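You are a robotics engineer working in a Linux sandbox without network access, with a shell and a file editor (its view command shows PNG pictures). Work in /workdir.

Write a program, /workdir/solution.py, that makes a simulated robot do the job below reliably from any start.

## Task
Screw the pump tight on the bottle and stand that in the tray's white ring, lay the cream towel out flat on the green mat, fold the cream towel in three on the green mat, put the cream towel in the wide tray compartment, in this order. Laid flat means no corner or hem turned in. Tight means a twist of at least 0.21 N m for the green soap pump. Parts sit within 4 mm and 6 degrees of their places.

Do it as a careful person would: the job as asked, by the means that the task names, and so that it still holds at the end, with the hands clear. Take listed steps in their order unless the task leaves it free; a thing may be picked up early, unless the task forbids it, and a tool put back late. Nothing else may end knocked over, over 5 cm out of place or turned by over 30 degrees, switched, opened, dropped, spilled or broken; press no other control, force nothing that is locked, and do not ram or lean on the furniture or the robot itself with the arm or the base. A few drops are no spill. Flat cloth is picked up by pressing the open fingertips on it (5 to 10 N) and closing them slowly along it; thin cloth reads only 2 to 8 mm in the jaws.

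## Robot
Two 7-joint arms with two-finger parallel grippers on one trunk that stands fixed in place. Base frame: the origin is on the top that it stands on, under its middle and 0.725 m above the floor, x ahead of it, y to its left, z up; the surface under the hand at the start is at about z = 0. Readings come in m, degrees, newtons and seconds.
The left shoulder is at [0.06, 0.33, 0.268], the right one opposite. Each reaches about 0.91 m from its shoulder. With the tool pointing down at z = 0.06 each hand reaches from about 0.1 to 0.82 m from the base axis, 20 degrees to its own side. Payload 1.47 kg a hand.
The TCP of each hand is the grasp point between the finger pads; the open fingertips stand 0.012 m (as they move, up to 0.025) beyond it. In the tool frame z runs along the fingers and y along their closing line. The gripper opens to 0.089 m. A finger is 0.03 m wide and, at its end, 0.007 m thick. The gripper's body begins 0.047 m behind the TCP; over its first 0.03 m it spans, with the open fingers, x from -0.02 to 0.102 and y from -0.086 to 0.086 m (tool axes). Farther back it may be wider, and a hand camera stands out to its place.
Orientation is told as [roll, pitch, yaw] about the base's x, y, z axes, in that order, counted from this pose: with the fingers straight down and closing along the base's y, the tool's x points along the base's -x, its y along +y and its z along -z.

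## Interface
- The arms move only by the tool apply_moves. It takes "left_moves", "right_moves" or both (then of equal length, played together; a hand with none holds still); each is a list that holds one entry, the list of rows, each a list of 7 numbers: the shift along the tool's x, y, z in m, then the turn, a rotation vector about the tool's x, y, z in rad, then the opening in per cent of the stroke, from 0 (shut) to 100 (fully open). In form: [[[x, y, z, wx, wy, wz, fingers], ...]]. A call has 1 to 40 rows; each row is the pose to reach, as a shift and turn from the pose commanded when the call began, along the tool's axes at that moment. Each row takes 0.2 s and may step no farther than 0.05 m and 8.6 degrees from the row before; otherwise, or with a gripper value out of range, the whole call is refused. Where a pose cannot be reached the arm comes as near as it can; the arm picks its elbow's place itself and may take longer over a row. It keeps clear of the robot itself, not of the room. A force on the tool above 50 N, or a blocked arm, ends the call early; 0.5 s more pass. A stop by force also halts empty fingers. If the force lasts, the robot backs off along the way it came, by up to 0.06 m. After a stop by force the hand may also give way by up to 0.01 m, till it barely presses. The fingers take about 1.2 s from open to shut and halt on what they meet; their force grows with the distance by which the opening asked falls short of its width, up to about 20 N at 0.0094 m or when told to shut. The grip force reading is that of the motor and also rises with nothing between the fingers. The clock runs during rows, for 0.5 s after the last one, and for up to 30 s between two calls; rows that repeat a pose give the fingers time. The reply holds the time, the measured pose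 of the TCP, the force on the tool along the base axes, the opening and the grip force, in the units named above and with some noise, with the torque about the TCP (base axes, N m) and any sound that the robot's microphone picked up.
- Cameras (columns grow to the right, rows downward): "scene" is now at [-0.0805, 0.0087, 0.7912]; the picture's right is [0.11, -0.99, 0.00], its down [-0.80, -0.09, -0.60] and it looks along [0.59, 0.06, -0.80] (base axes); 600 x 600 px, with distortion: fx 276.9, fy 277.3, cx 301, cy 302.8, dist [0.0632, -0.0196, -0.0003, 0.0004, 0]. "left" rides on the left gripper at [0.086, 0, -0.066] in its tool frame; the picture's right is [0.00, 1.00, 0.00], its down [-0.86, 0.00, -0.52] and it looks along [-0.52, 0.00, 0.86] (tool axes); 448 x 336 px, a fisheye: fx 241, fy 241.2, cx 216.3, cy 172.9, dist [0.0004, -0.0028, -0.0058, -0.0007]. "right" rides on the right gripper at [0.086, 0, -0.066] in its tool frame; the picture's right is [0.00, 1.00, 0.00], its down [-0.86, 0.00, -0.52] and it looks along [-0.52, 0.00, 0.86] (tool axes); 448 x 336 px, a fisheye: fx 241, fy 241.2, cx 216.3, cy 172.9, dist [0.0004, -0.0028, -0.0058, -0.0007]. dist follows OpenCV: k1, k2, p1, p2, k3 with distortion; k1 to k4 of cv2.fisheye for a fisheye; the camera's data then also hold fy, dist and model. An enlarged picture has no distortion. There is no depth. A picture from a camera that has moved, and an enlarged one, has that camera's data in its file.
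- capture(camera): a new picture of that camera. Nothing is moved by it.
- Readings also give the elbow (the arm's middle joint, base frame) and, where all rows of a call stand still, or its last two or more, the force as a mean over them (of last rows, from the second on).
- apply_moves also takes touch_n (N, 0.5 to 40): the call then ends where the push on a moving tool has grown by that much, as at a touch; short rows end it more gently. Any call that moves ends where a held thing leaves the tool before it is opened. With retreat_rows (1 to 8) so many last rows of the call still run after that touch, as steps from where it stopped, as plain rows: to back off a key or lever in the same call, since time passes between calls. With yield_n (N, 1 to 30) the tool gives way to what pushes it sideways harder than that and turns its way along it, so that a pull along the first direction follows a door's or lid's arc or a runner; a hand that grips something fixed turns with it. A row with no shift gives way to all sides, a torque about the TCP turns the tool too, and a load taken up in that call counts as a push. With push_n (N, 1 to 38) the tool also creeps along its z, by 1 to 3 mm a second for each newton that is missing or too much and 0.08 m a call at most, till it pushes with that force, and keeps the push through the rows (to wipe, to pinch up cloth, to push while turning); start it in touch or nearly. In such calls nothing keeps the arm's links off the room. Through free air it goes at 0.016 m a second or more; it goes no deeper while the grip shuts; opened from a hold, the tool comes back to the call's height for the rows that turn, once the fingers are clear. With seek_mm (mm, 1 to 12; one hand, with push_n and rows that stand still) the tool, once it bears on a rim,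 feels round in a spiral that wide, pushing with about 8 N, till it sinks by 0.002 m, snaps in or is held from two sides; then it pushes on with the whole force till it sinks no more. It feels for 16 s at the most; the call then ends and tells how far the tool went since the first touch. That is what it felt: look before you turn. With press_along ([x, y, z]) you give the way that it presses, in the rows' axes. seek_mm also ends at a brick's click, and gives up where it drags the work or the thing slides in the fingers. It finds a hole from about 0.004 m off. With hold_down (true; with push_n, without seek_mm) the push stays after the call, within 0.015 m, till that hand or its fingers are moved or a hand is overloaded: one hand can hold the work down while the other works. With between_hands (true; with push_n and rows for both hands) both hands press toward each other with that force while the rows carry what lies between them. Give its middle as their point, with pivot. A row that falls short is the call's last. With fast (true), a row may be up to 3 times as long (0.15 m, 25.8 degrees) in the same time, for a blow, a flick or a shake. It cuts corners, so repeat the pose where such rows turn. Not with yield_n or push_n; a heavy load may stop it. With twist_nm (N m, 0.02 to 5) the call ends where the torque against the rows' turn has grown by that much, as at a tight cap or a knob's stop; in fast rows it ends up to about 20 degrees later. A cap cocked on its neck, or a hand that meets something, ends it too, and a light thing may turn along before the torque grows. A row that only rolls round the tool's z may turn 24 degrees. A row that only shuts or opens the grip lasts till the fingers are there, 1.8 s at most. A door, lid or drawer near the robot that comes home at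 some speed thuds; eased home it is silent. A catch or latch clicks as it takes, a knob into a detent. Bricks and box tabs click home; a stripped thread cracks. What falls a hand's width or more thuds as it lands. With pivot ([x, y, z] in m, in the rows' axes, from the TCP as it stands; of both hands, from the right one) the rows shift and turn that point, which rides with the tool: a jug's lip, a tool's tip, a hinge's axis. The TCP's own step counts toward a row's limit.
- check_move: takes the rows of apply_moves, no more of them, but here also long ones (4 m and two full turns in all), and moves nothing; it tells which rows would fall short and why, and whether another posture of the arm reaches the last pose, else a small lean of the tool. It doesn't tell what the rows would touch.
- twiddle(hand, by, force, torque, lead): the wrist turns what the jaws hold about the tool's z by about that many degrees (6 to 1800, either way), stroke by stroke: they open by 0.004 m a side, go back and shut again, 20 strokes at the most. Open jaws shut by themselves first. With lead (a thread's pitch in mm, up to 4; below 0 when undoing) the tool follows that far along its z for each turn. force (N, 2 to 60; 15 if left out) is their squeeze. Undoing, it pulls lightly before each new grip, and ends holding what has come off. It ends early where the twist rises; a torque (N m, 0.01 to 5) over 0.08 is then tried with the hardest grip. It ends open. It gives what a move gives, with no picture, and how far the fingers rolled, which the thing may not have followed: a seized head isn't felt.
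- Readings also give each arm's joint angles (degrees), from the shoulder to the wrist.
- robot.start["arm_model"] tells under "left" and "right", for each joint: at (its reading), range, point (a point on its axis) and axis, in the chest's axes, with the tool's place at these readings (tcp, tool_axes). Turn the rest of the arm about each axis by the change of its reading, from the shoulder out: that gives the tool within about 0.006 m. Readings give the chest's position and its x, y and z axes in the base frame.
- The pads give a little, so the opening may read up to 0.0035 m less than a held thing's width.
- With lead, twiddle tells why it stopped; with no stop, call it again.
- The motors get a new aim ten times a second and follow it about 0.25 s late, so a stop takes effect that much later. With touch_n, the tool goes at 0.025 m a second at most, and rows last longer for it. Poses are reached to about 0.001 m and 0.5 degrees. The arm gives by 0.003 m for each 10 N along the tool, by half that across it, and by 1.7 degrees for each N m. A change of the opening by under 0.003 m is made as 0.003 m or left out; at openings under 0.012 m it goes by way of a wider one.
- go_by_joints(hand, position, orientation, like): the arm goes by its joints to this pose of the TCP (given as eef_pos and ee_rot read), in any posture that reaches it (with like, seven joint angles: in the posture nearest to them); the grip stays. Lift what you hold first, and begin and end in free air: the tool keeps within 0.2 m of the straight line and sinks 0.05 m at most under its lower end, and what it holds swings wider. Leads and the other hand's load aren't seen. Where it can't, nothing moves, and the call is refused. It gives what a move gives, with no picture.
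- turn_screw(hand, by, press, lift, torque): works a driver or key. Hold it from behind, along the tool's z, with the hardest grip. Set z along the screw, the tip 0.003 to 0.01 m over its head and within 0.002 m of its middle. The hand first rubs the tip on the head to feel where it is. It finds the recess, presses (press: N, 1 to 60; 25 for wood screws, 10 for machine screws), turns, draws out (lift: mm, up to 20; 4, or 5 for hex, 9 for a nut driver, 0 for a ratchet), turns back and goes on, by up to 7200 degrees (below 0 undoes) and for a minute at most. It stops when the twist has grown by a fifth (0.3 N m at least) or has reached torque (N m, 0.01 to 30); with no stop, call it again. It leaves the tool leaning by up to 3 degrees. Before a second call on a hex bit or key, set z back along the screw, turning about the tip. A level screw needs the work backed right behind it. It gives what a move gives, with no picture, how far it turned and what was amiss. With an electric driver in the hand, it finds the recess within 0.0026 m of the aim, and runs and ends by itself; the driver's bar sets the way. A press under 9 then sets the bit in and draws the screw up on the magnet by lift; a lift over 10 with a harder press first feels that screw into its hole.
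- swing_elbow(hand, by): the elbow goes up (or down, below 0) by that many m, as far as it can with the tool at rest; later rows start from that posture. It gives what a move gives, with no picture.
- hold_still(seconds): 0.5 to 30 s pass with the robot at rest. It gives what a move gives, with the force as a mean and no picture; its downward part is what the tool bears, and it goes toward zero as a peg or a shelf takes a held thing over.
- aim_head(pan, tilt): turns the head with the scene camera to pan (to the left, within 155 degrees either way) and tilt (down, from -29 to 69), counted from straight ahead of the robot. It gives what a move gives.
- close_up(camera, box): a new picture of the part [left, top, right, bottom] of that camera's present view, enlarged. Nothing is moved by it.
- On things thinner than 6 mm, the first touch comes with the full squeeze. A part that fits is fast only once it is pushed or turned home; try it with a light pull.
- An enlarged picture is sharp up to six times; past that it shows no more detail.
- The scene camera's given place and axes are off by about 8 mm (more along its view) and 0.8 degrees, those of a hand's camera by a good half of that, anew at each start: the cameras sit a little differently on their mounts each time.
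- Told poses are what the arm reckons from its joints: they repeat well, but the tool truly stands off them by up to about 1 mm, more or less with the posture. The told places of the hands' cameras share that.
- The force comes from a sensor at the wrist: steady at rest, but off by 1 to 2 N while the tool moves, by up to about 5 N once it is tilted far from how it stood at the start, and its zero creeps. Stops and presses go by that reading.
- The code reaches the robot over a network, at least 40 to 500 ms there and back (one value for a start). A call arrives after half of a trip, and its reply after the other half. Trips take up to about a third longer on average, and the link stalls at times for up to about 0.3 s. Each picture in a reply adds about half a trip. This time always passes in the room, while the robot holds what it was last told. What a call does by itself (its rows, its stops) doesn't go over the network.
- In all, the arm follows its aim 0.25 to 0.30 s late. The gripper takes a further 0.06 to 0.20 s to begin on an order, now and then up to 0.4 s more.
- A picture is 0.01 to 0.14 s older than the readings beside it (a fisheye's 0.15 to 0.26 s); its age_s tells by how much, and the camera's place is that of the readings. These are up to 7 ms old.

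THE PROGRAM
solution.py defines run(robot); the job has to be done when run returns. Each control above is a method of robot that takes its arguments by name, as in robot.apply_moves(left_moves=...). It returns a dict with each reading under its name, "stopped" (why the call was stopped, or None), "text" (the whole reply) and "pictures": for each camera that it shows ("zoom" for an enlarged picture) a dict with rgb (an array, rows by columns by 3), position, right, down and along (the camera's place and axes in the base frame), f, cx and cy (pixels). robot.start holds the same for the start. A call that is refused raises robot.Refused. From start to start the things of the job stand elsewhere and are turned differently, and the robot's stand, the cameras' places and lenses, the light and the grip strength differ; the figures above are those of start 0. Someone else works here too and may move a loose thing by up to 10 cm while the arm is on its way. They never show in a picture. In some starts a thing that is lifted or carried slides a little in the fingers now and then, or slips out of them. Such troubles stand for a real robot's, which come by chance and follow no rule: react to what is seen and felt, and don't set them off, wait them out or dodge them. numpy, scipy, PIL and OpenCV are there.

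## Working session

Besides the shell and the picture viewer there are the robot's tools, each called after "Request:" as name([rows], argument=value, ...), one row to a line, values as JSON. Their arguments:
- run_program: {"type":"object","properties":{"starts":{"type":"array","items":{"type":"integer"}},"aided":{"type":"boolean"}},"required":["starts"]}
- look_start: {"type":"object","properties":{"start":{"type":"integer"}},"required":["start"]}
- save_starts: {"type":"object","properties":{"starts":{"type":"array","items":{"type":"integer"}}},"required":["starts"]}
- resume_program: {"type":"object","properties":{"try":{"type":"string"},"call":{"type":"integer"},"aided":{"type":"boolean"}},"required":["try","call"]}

Start 0 reads:
clock: 0.0
left_eef_pos: [0.3533, 0.1684, 0.3319]
left_ee_rot: [0.0, 0.0, 0.0]
left_force: [0.0, 0.0, 0.0]
left_wrist_torque: [0.0, 0.0, 0.0]
left_finger_gap: 0.0888
left_grasp_force: 0.1
left_joint angles: [61.8, -31.6, -24.7, 125.9, -12.7, 83.5, -138.1]
left_elbow: [0.0262, 0.4401, 0.543]
right_eef_pos: [0.4302, -0.1708, 0.2972]
right_ee_rot: [-0.1, -0.1, 0.1]
right_force: [0.0, 0.0, 0.0]
right_wrist_torque: [0.0, 0.0, 0.0]
right_finger_gap: 0.0888
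right_grasp_force: 0.0
right_joint angles: [82.3, -24.6, -49.3, 120.2, -19.0, 77.1, -140.0]
right_elbow: [0.0871, -0.4261, 0.5491]
chest position: [-0.0001, -0.0002, 0.268]
chest axes: [[1.0, -0.0004, 0.0], [0.0004, 1.0, 0.0], [0.0, 0.0, 1.0]]
head pan, tilt: [6.2, 53.4]
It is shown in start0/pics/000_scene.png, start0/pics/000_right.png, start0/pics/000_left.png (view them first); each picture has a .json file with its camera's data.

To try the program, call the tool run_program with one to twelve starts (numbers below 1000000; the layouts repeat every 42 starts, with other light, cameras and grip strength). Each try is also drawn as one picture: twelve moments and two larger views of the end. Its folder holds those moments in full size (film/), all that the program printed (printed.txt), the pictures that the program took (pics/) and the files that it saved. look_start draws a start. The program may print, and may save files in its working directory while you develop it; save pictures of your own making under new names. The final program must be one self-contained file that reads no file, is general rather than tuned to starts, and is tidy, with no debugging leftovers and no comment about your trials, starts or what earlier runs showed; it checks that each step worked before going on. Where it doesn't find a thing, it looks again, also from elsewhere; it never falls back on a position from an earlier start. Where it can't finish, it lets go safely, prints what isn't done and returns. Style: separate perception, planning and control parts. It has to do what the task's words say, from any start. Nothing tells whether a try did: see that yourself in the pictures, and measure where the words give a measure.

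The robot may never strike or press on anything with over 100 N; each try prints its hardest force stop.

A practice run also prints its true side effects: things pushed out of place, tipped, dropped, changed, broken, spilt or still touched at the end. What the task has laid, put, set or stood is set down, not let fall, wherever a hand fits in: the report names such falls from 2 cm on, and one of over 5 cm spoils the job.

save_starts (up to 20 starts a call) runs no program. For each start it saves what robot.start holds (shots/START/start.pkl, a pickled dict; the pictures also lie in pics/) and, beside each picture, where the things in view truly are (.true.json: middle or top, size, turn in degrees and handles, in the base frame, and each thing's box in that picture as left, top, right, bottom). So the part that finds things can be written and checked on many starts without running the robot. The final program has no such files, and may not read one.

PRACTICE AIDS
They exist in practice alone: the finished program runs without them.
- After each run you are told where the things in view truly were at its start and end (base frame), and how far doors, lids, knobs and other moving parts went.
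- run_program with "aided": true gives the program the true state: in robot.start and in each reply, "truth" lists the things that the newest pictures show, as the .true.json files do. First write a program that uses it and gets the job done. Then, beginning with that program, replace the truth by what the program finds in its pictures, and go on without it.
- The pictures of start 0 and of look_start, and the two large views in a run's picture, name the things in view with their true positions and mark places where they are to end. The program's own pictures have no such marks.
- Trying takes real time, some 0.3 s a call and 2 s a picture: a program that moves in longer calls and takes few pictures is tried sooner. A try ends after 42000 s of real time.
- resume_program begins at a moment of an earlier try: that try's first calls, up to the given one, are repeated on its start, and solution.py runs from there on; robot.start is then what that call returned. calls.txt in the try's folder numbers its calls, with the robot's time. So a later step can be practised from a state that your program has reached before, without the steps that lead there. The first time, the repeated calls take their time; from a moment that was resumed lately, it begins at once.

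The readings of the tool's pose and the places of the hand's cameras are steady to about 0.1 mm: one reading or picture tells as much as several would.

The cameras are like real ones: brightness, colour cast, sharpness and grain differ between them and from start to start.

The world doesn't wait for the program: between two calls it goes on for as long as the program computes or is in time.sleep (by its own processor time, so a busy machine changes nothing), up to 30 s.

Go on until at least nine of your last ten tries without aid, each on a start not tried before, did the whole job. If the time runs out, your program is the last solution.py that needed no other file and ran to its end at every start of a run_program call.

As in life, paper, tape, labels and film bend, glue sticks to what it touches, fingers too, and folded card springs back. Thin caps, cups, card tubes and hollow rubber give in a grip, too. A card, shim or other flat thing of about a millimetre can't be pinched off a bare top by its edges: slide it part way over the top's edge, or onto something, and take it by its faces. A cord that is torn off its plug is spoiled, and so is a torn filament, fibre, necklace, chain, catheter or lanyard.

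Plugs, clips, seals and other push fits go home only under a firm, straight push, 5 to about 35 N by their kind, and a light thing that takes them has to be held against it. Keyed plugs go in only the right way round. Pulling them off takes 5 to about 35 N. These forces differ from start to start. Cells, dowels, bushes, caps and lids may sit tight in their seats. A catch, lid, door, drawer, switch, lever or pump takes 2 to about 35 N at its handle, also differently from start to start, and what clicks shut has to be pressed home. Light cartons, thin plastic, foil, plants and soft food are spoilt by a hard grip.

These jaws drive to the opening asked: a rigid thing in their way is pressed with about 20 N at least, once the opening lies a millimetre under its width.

```bash
cd /workdir; ls -laR . | head -50; cat start0/pics/*.json; nproc; free -g; python3 -c "import cv2, scipy, numpy; print(cv2.__version__, scipy.__version__, numpy.__version__)"; pip list 2>/dev/null
```

```text
.:
total 16
drwxr-xr-x  4 agent agent 4096 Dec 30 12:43 .
drwxr-xr-x 22 root  root  4096 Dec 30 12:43 ..
drwxr-xr-x  2 agent agent 4096 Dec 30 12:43 pics
drwxr-xr-x  3 agent agent 4096 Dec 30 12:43 start0

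./pics:
total 8
drwxr-xr-x 2 agent agent 4096 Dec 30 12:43 .
drwxr-xr-x 4 agent agent 4096 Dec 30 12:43 ..

./start0:
total 12
drwxr-xr-x 3 agent agent 4096 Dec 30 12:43 .
drwxr-xr-x 4 agent agent 4096 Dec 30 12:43 ..
drwxr-xr-x 2 agent agent 4096 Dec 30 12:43 pics

./start0/pics:
total 848
drwxr-xr-x 2 agent agent   4096 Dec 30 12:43 .
drwxr-xr-x 3 agent agent   4096 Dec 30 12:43 ..
-rw-r--r-- 1 agent agent    272 Jan  1  1970 000_left.json
-rw-r--r-- 1 agent agent 237602 Jan  1  1970 000_left.png
-rw-r--r-- 1 agent agent    274 Jan  1  1970 000_right.json
-rw-r--r-- 1 agent agent 183760 Jan  1  1970 000_right.png
-rw-r--r-- 1 agent agent    277 Jan  1  1970 000_scene.json
-rw-r--r-- 1 agent agent 420543 Jan  1  1970 000_scene.png
{"position": [0.2671, 0.168, 0.3988], "right": [-0.0009, 1.0, 0.0005], "down": [0.8564, 0.0005, 0.5163], "along": [0.5163, 0.0009, -0.8564], "f": 241.0, "cx": 216.3, "cy": 172.9, "fy": 241.2, "dist": [0.0004, -0.0028, -0.0058, -0.0007], "model": "fisheye", "age_s": 0.197}{"position": [0.3432, -0.1708, 0.3632], "right": [-0.0032, 1.0, -0.0008], "down": [0.8552, 0.0032, 0.5184], "along": [0.5184, 0.001, -0.8552], "f": 241.0, "cx": 216.3, "cy": 172.9, "fy": 241.2, "dist": [0.0004, -0.0028, -0.0058, -0.0007], "model": "fisheye", "age_s": 0.206}{"position": [-0.0805, 0.0087, 0.7912], "right": [0.1083, -0.9941, 0.0], "down": [-0.7985, -0.087, -0.5957], "along": [0.5922, 0.0645, -0.8032], "f": 276.9, "cx": 301.0, "cy": 302.8, "fy": 277.3, "dist": [0.0632, -0.0196, -0.0003, 0.0004, 0], "model": "radial", "age_s": 0.084}2
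               total        used        free      shared  buff/cache   available
Mem:               3           0           3           0           0           3
Swap:              0           0           0
4.12.0 1.16.1 2.3.5
```

View /workdir/start0/pics/000_scene.png

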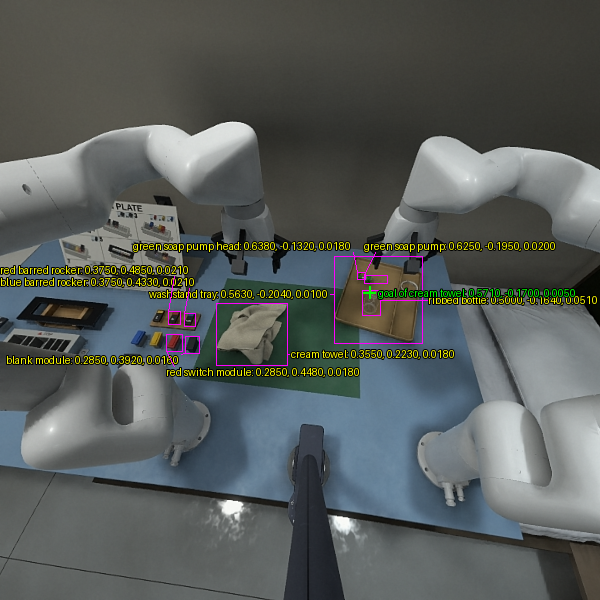

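View /workdir/start0/pics/000_left.png

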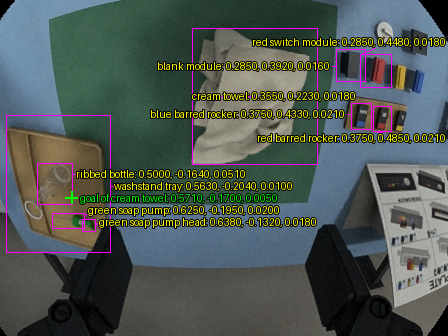

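View /workdir/start0/pics/000_right.png

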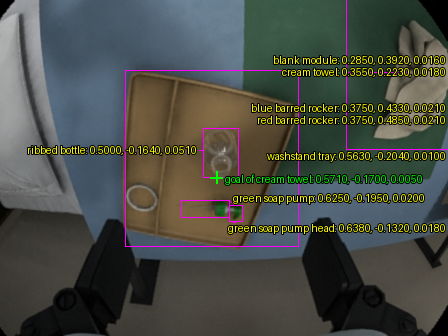

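Request:
save_starts(starts=[0,1,2,3,4,5,6,7,8,9,10,11,12,13,14,15,16,17,18,19])

```text
shots/0: start.pkl, pics/000_scene.true.json, pics/000_right.true.json, pics/000_left.true.json
shots/1: start.pkl, pics/000_scene.true.json, pics/000_right.true.json, pics/000_left.true.json
shots/2: start.pkl, pics/000_scene.true.json, pics/000_right.true.json, pics/000_left.true.json
shots/3: start.pkl, pics/000_scene.true.json, pics/000_right.true.json, pics/000_left.true.json
shots/4: start.pkl, pics/000_scene.true.json, pics/000_right.true.json, pics/000_left.true.json
shots/5: start.pkl, pics/000_scene.true.json, pics/000_right.true.json, pics/000_left.true.json
shots/6: start.pkl, pics/000_scene.true.json, pics/000_right.true.json, pics/000_left.true.json
shots/7: start.pkl, pics/000_scene.true.json, pics/000_right.true.json, pics/000_left.true.json
shots/8: start.pkl, pics/000_scene.true.json, pics/000_right.true.json, pics/000_left.true.json
shots/9: start.pkl, pics/000_scene.true.json, pics/000_right.true.json, pics/000_left.true.json
shots/10: start.pkl, pics/000_scene.true.json, pics/000_right.true.json, pics/000_left.true.json
shots/11: start.pkl, pics/000_scene.true.json, pics/000_right.true.json, pics/000_left.true.json
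shots/12: start.pkl, pics/000_scene.true.json, pics/000_right.true.json, pics/000_left.true.json
shots/13: start.pkl, pics/000_scene.true.json, pics/000_right.true.json, pics/000_left.true.json
shots/14: start.pkl, pics/000_scene.true.json, pics/000_right.true.json, pics/000_left.true.json
shots/15: start.pkl, pics/000_scene.true.json, pics/000_right.true.json, pics/000_left.true.json
shots/16: start.pkl, pics/000_scene.true.json, pics/000_right.true.json, pics/000_left.true.json
shots/17: start.pkl, pics/000_scene.true.json, pics/000_right.true.json, pics/000_left.true.json
shots/18: start.pkl, pics/000_scene.true.json, pics/000_right.true.json, pics/000_left.true.json
shots/19: start.pkl, pics/000_scene.true.json, pics/000_right.true.json, pics/000_left.true.json
```

Request:
look_start(start=1)

```text
clock: 0.0
left_eef_pos: [0.3893, 0.0425, 0.3344]
left_ee_rot: [0.0, 0.0, 0.0]
left_force: [0.0, 0.0, 0.0]
left_wrist_torque: [0.0, 0.0, 0.0]
left_finger_gap: 0.0889
left_grasp_force: 0.1
left_joint angles: [40.5, -8.2, 0.6, 108.4, 0.1, 79.8, -139.0]
left_elbow: [0.0679, 0.323, 0.5659]
right_eef_pos: [0.3999, -0.2326, 0.2838]
right_ee_rot: [-0.1, -0.3, 0.0]
right_force: [0.0, 0.0, 0.0]
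right_wrist_torque: [0.0, 0.0, 0.0]
right_finger_gap: 0.0889
right_grasp_force: 0.1
right_joint angles: [76.8, -39.4, -46.5, 129.9, -28.0, 80.7, -137.5]
right_elbow: [0.0608, -0.4919, 0.517]
chest position: [0.0001, 0.0, 0.2682]
chest axes: [[1.0, -0.0002, 0.0], [0.0002, 1.0, 0.0], [0.0, 0.0, 1.0]]
head pan, tilt: [-6.6, 65.2]
pictures: runs/002_start1/pics/000_scene.png, runs/002_start1/pics/000_right.png, runs/002_start1/pics/000_left.png
```

Request:
save_starts(starts=[20,21,22,23,24,25,26,27,28,29,30,31,32,33,34,35,36,37,38,39])

```text
shots/20: start.pkl, pics/000_scene.true.json, pics/000_right.true.json, pics/000_left.true.json
shots/21: start.pkl, pics/000_scene.true.json, pics/000_right.true.json, pics/000_left.true.json
shots/22: start.pkl, pics/000_scene.true.json, pics/000_right.true.json, pics/000_left.true.json
shots/23: start.pkl, pics/000_scene.true.json, pics/000_right.true.json, pics/000_left.true.json
shots/24: start.pkl, pics/000_scene.true.json, pics/000_right.true.json, pics/000_left.true.json
shots/25: start.pkl, pics/000_scene.true.json, pics/000_right.true.json, pics/000_left.true.json
shots/26: start.pkl, pics/000_scene.true.json, pics/000_right.true.json, pics/000_left.true.json
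shots/27: start.pkl, pics/000_scene.true.json, pics/000_right.true.json, pics/000_left.true.json
shots/28: start.pkl, pics/000_scene.true.json, pics/000_right.true.json, pics/000_left.true.json
shots/29: start.pkl, pics/000_scene.true.json, pics/000_right.true.json, pics/000_left.true.json
shots/30: start.pkl, pics/000_scene.true.json, pics/000_right.true.json, pics/000_left.true.json
shots/31: start.pkl, pics/000_scene.true.json, pics/000_right.true.json, pics/000_left.true.json
shots/32: start.pkl, pics/000_scene.true.json, pics/000_right.true.json, pics/000_left.true.json
shots/33: start.pkl, pics/000_scene.true.json, pics/000_right.true.json, pics/000_left.true.json
shots/34: start.pkl, pics/000_scene.true.json, pics/000_right.true.json, pics/000_left.true.json
shots/35: start.pkl, pics/000_scene.true.json, pics/000_right.true.json, pics/000_left.true.json
shots/36: start.pkl, pics/000_scene.true.json, pics/000_right.true.json, pics/000_left.true.json
shots/37: start.pkl, pics/000_scene.true.json, pics/000_right.true.json, pics/000_left.true.json
shots/38: start.pkl, pics/000_scene.true.json, pics/000_right.true.json, pics/000_left.true.json
shots/39: start.pkl, pics/000_scene.true.json, pics/000_right.true.json, pics/000_left.true.json
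```

```bash
cd /workdir; ls -R shots/0 runs; cat shots/0/pics/000_scene.true.json; python3 -c "
import pickle
d=pickle.load(open('shots/0/start.pkl','rb'))
for k,v in d.items():
    if k=='pictures':
        for c,p in v.items(): print(c,{a:(b if a!='rgb' else b.shape) for a,b in p.items()})
    else: print(k,repr(v))
"
```

```text
runs:
002_start1

runs/002_start1:
pics

runs/002_start1/pics:
000_left.json
000_left.png
000_right.json
000_right.png
000_scene.json
000_scene.png

shots/0:
pics
start.pkl

shots/0/pics:
000_left.json
000_left.png
000_left.true.json
000_right.json
000_right.png
000_right.true.json
000_scene.json
000_scene.png
000_scene.true.json
{"time_s": 0.0, "things": [{"name": "washstand tray", "centre": [0.563, -0.204, 0.01], "size": [0.26, 0.32, 0.02], "yaw": 77.0, "tilt": 0, "foot_top_z": [0.0, 0.02], "box": [334, 256, 422, 343]}, {"name": "ribbed bottle", "centre": [0.5, -0.164, 0.051], "size": [0.05, 0.05, 0.09], "yaw": 77.0, "tilt": 0, "foot_top_z": [0.006, 0.096], "box": [362, 290, 380, 315]}, {"name": "green soap pump", "centre": [0.625, -0.195, 0.02], "size": [0.029, 0.029, 0.094], "yaw": -6.0, "tilt": 90, "foot_top_z": [0.001, 0.039], "box": [364, 275, 387, 283]}, {"name": "cream towel", "centre": [0.355, 0.223, 0.018], "corners": [[0.484, 0.124, 0.003], [0.429, 0.3, 0.003], [0.284, 0.317, 0.006], [0.265, 0.15, 0.007]], "top_z": 0.058, "own_corners": [[0.265, 0.15, 0.007], [0.408, 0.131, 0.003], [0.484, 0.124, 0.003], [0.272, 0.19, 0.058]], "lies_open": 0.32, "box": [216, 303, 287, 365]}, {"name": "green mat", "top": [0.385, 0.12, 0.0], "size": [0.5, 0.4], "yaw": -90.0}, {"name": "wide tray compartment", "top": [0.571, -0.17, 0.005], "size": [0.178, 0.306], "yaw": 77.0}, {"name": "green soap pump head", "centre": [0.638, -0.132, 0.018], "handles":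 [[0.633, -0.124, 0.021]], "moves": "slides", "axis": [-0.11, -0.99, -0.01], "now": -0.0, "shut_open": [0.0, 0.009], "box": [357, 272, 365, 279]}, {"name": "blank module", "centre": [0.285, 0.392, 0.016], "size": [0.022, 0.045, 0.032], "yaw": -87.0, "tilt": 0, "foot_top_z": [0.0, 0.032], "box": [185, 336, 199, 353]}, {"name": "blue barred rocker", "centre": [0.375, 0.433, 0.021], "size": [0.021, 0.044, 0.008], "yaw": -90.0, "tilt": 0, "foot_top_z": [0.017, 0.025], "box": [184, 313, 195, 326]}, {"name": "red switch module", "centre": [0.285, 0.448, 0.018], "size": [0.022, 0.045, 0.036], "yaw": -92.0, "tilt": 0, "foot_top_z": [0.0, 0.036], "box": [166, 334, 182, 351]}, {"name": "red barred rocker", "centre": [0.375, 0.485, 0.021], "size": [0.021, 0.044, 0.008], "yaw": -90.0, "tilt": 0, "foot_top_z": [0.017, 0.025], "box": [168, 311, 180, 324]}]}stopped None
text 'clock: 0.0\nleft_eef_pos: [0.3533, 0.1684, 0.3319]\nleft_ee_rot: [0.0, 0.0, 0.0]\nleft_force: [0.0, 0.0, 0.0]\nleft_wrist_torque: [0.0, 0.0, 0.0]\nleft_finger_gap: 0.0888\nleft_grasp_force: 0.1\nleft_joint angles: [61.8, -31.6, -24.7, 125.9, -12.7, 83.5, -138.1]\nleft_elbow: [0.0262, 0.4401, 0.543]\nright_eef_pos: [0.4302, -0.1708, 0.2972]\nright_ee_rot: [-0.1, -0.1, 0.1]\nright_force: [0.0, 0.0, 0.0]\nright_wrist_torque: [0.0, 0.0, 0.0]\nright_finger_gap: 0.0888\nright_grasp_force: 0.0\nright_joint angles: [82.3, -24.6, -49.3, 120.2, -19.0, 77.1, -140.0]\nright_elbow: [0.0871, -0.4261, 0.5491]\nchest position: [-0.0001, -0.0002, 0.268]\nchest axes: [[1.0, -0.0004, 0.0], [0.0004, 1.0, 0.0], [0.0, 0.0, 1.0]]\nhead pan, tilt: [6.2, 53.4]'
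clock 0.0
left_eef_pos [0.3533, 0.1684, 0.3319]
left_ee_rot [0.0, 0.0, 0.0]
left_force [0.0, 0.0, 0.0]
left_wrist_torque [0.0, 0.0, 0.0]
left_finger_gap 0.0888
left_grasp_force 0.1
left_joint angles [61.8, -31.6, -24.7, 125.9, -12.7, 83.5, -138.1]
left_elbow [0.0262, 0.4401, 0.543]
right_eef_pos [0.4302, -0.1708, 0.2972]
right_ee_rot [-0.1, -0.1, 0.1]
right_force [0.0, 0.0, 0.0]
right_wrist_torque [0.0, 0.0, 0.0]
right_finger_gap 0.0888
right_grasp_force 0.0
right_joint angles [82.3, -24.6, -49.3, 120.2, -19.0, 77.1, -140.0]
right_elbow [0.0871, -0.4261, 0.5491]
chest position [-0.0001, -0.0002, 0.268]
chest axes [[1.0, -0.0004, 0.0], [0.0004, 1.0, 0.0], [0.0, 0.0, 1.0]]
head pan, tilt [6.2, 53.4]
scene {'position': array([-0.0805,  0.0087,  0.7912]), 'right': array([ 0.1083, -0.9941,  0.    ]), 'down': array([-0.7985, -0.087 , -0.5957]), 'along': array([ 0.5922,  0.0645, -0.8032]), 'f': 276.9, 'cx': 301.0, 'cy': 302.8, 'fy': 277.3, 'dist': array([ 0.0632, -0.0196, -0.0003,  0.0004,  0.    ]), 'model': 'radial', 'age_s': 0.084, 'rgb': (600, 600, 3)}
right {'position': array([ 0.3432, -0.1708,  0.3632]), 'right': array([-3.2e-03,  1.0e+00, -8.0e-04]), 'down': array([0.8552, 0.0032, 0.5184]), 'along': array([ 0.5184,  0.001 , -0.8552]), 'f': 241.0, 'cx': 216.3, 'cy': 172.9, 'fy': 241.2, 'dist': array([ 0.0004, -0.0028, -0.0058, -0.0007]), 'model': 'fisheye', 'age_s': 0.206, 'rgb': (336, 448, 3)}
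left {'position': array([0.2671, 0.168 , 0.3988]), 'right': array([-9.e-04,  1.e+00,  5.e-04]), 'down': array([8.564e-01, 5.000e-04, 5.163e-01]), 'along': array([ 0.5163,  0.0009, -0.8564]), 'f': 241.0, 'cx': 216.3, 'cy': 172.9, 'fy': 241.2, 'dist': array([ 0.0004, -0.0028, -0.0058, -0.0007]), 'model': 'fisheye', 'age_s': 0.197, 'rgb': (336, 448, 3)}
arm_model {'left': {'at': [61.84, -31.6, -24.66, 125.91, -12.72, 83.49, -138.07], 'range': [[-175.0, 175.0], [-116.0, 118.0], [-175.0, 175.0], [-3.0, 181.0], [-175.0, 175.0], [-95.0, 178.0], [-175.0, 175.0]], 'point': [[0.06, 0.33, 0.0], [0.06, 0.33, 0.0], [-0.0125, 0.4653, 0.2496], [0.026, 0.4398, 0.2746], [0.2969, 0.2193, 0.3107], [0.2969, 0.2193, 0.3107], [0.3534, 0.1686, 0.2136]], 'axis': [[0.0, 0.0, -1.0], [0.8816, 0.472, 0.0], [0.2473, -0.4619, -0.8518], [0.6334, 0.7423, -0.2186], [-0.7389, 0.6641, 0.1139], [0.6685, 0.7437, 0.0002], [0.0004, -0.0006, 1.0]], 'slides': [False, False, False, False, False, False, False], 'tcp': [0.3534, 0.1687, 0.0638], 'tool_axes': [[-1.0, 0.0003, 0.0004], [0.0003, 1.0, 0.0006], [-0.0004, 0.0006, -1.0]]}, 'right': {'at': [82.31, -24.64, -49.34, 120.17, -19.04, 77.13, -140.04], 'range': [[-175.0, 175.0], [-116.0, 118.0], [-175.0, 175.0], [-3.0, 181.0], [-175.0, 175.0], [-95.0, 178.0], [-175.0, 175.0]], 'point': [[0.06, -0.33, 0.0], [0.06, -0.33, 0.0], [0.0436, -0.4511, 0.2663], [0.0873, -0.4256, 0.2806], [0.3716, -0.2195, 0.2761], [0.3716, -0.2195, 0.2761], [0.4299, -0.1707, 0.1792]], 'axis': [[0.0, 0.0, 1.0], [-0.991, 0.1339, 0.0], [-0.0558, -0.4132, 0.9089], [-0.5534, 0.7705, 0.3163], [0.7465, 0.6273, -0.2219], [-0.6437, 0.7653, -0.002], [0.002, -0.0009, -1.0]], 'slides': [False, False, False, False, False, False, False], 'tcp': [0.4302, -0.1708, 0.0294], 'tool_axes': [[-1.0, -0.0019, -0.002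], [-0.0018, 1.0, -0.0009], [0.002, -0.0009, -1.0]]}}
```

View /workdir/runs/002_start1/pics/000_scene.png

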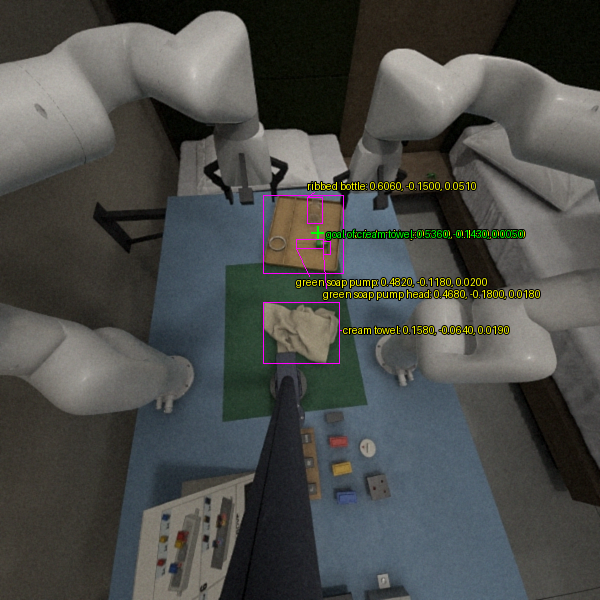

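Request:
save_starts(starts=[40,41,42,43,44,45,46,47,48,49,50,51,52,53,54,55,56,57,58,59])

```text
shots/40: start.pkl, pics/000_scene.true.json, pics/000_right.true.json, pics/000_left.true.json
shots/41: start.pkl, pics/000_scene.true.json, pics/000_right.true.json, pics/000_left.true.json
shots/42: start.pkl, pics/000_scene.true.json, pics/000_right.true.json, pics/000_left.true.json
shots/43: start.pkl, pics/000_scene.true.json, pics/000_right.true.json, pics/000_left.true.json
shots/44: start.pkl, pics/000_scene.true.json, pics/000_right.true.json, pics/000_left.true.json
shots/45: start.pkl, pics/000_scene.true.json, pics/000_right.true.json, pics/000_left.true.json
shots/46: start.pkl, pics/000_scene.true.json, pics/000_right.true.json, pics/000_left.true.json
shots/47: start.pkl, pics/000_scene.true.json, pics/000_right.true.json, pics/000_left.true.json
shots/48: start.pkl, pics/000_scene.true.json, pics/000_right.true.json, pics/000_left.true.json
shots/49: start.pkl, pics/000_scene.true.json, pics/000_right.true.json, pics/000_left.true.json
shots/50: start.pkl, pics/000_scene.true.json, pics/000_right.true.json, pics/000_left.true.json
shots/51: start.pkl, pics/000_scene.true.json, pics/000_right.true.json, pics/000_left.true.json
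shots/52: start.pkl, pics/000_scene.true.json, pics/000_right.true.json, pics/000_left.true.json
shots/53: start.pkl, pics/000_scene.true.json, pics/000_right.true.json, pics/000_left.true.json
shots/54: start.pkl, pics/000_scene.true.json, pics/000_right.true.json, pics/000_left.true.json
shots/55: start.pkl, pics/000_scene.true.json, pics/000_right.true.json, pics/000_left.true.json
shots/56: start.pkl, pics/000_scene.true.json, pics/000_right.true.json, pics/000_left.true.json
shots/57: start.pkl, pics/000_scene.true.json, pics/000_right.true.json, pics/000_left.true.json
shots/58: start.pkl, pics/000_scene.true.json, pics/000_right.true.json, pics/000_left.true.json
shots/59: start.pkl, pics/000_scene.true.json, pics/000_right.true.json, pics/000_left.true.json
```

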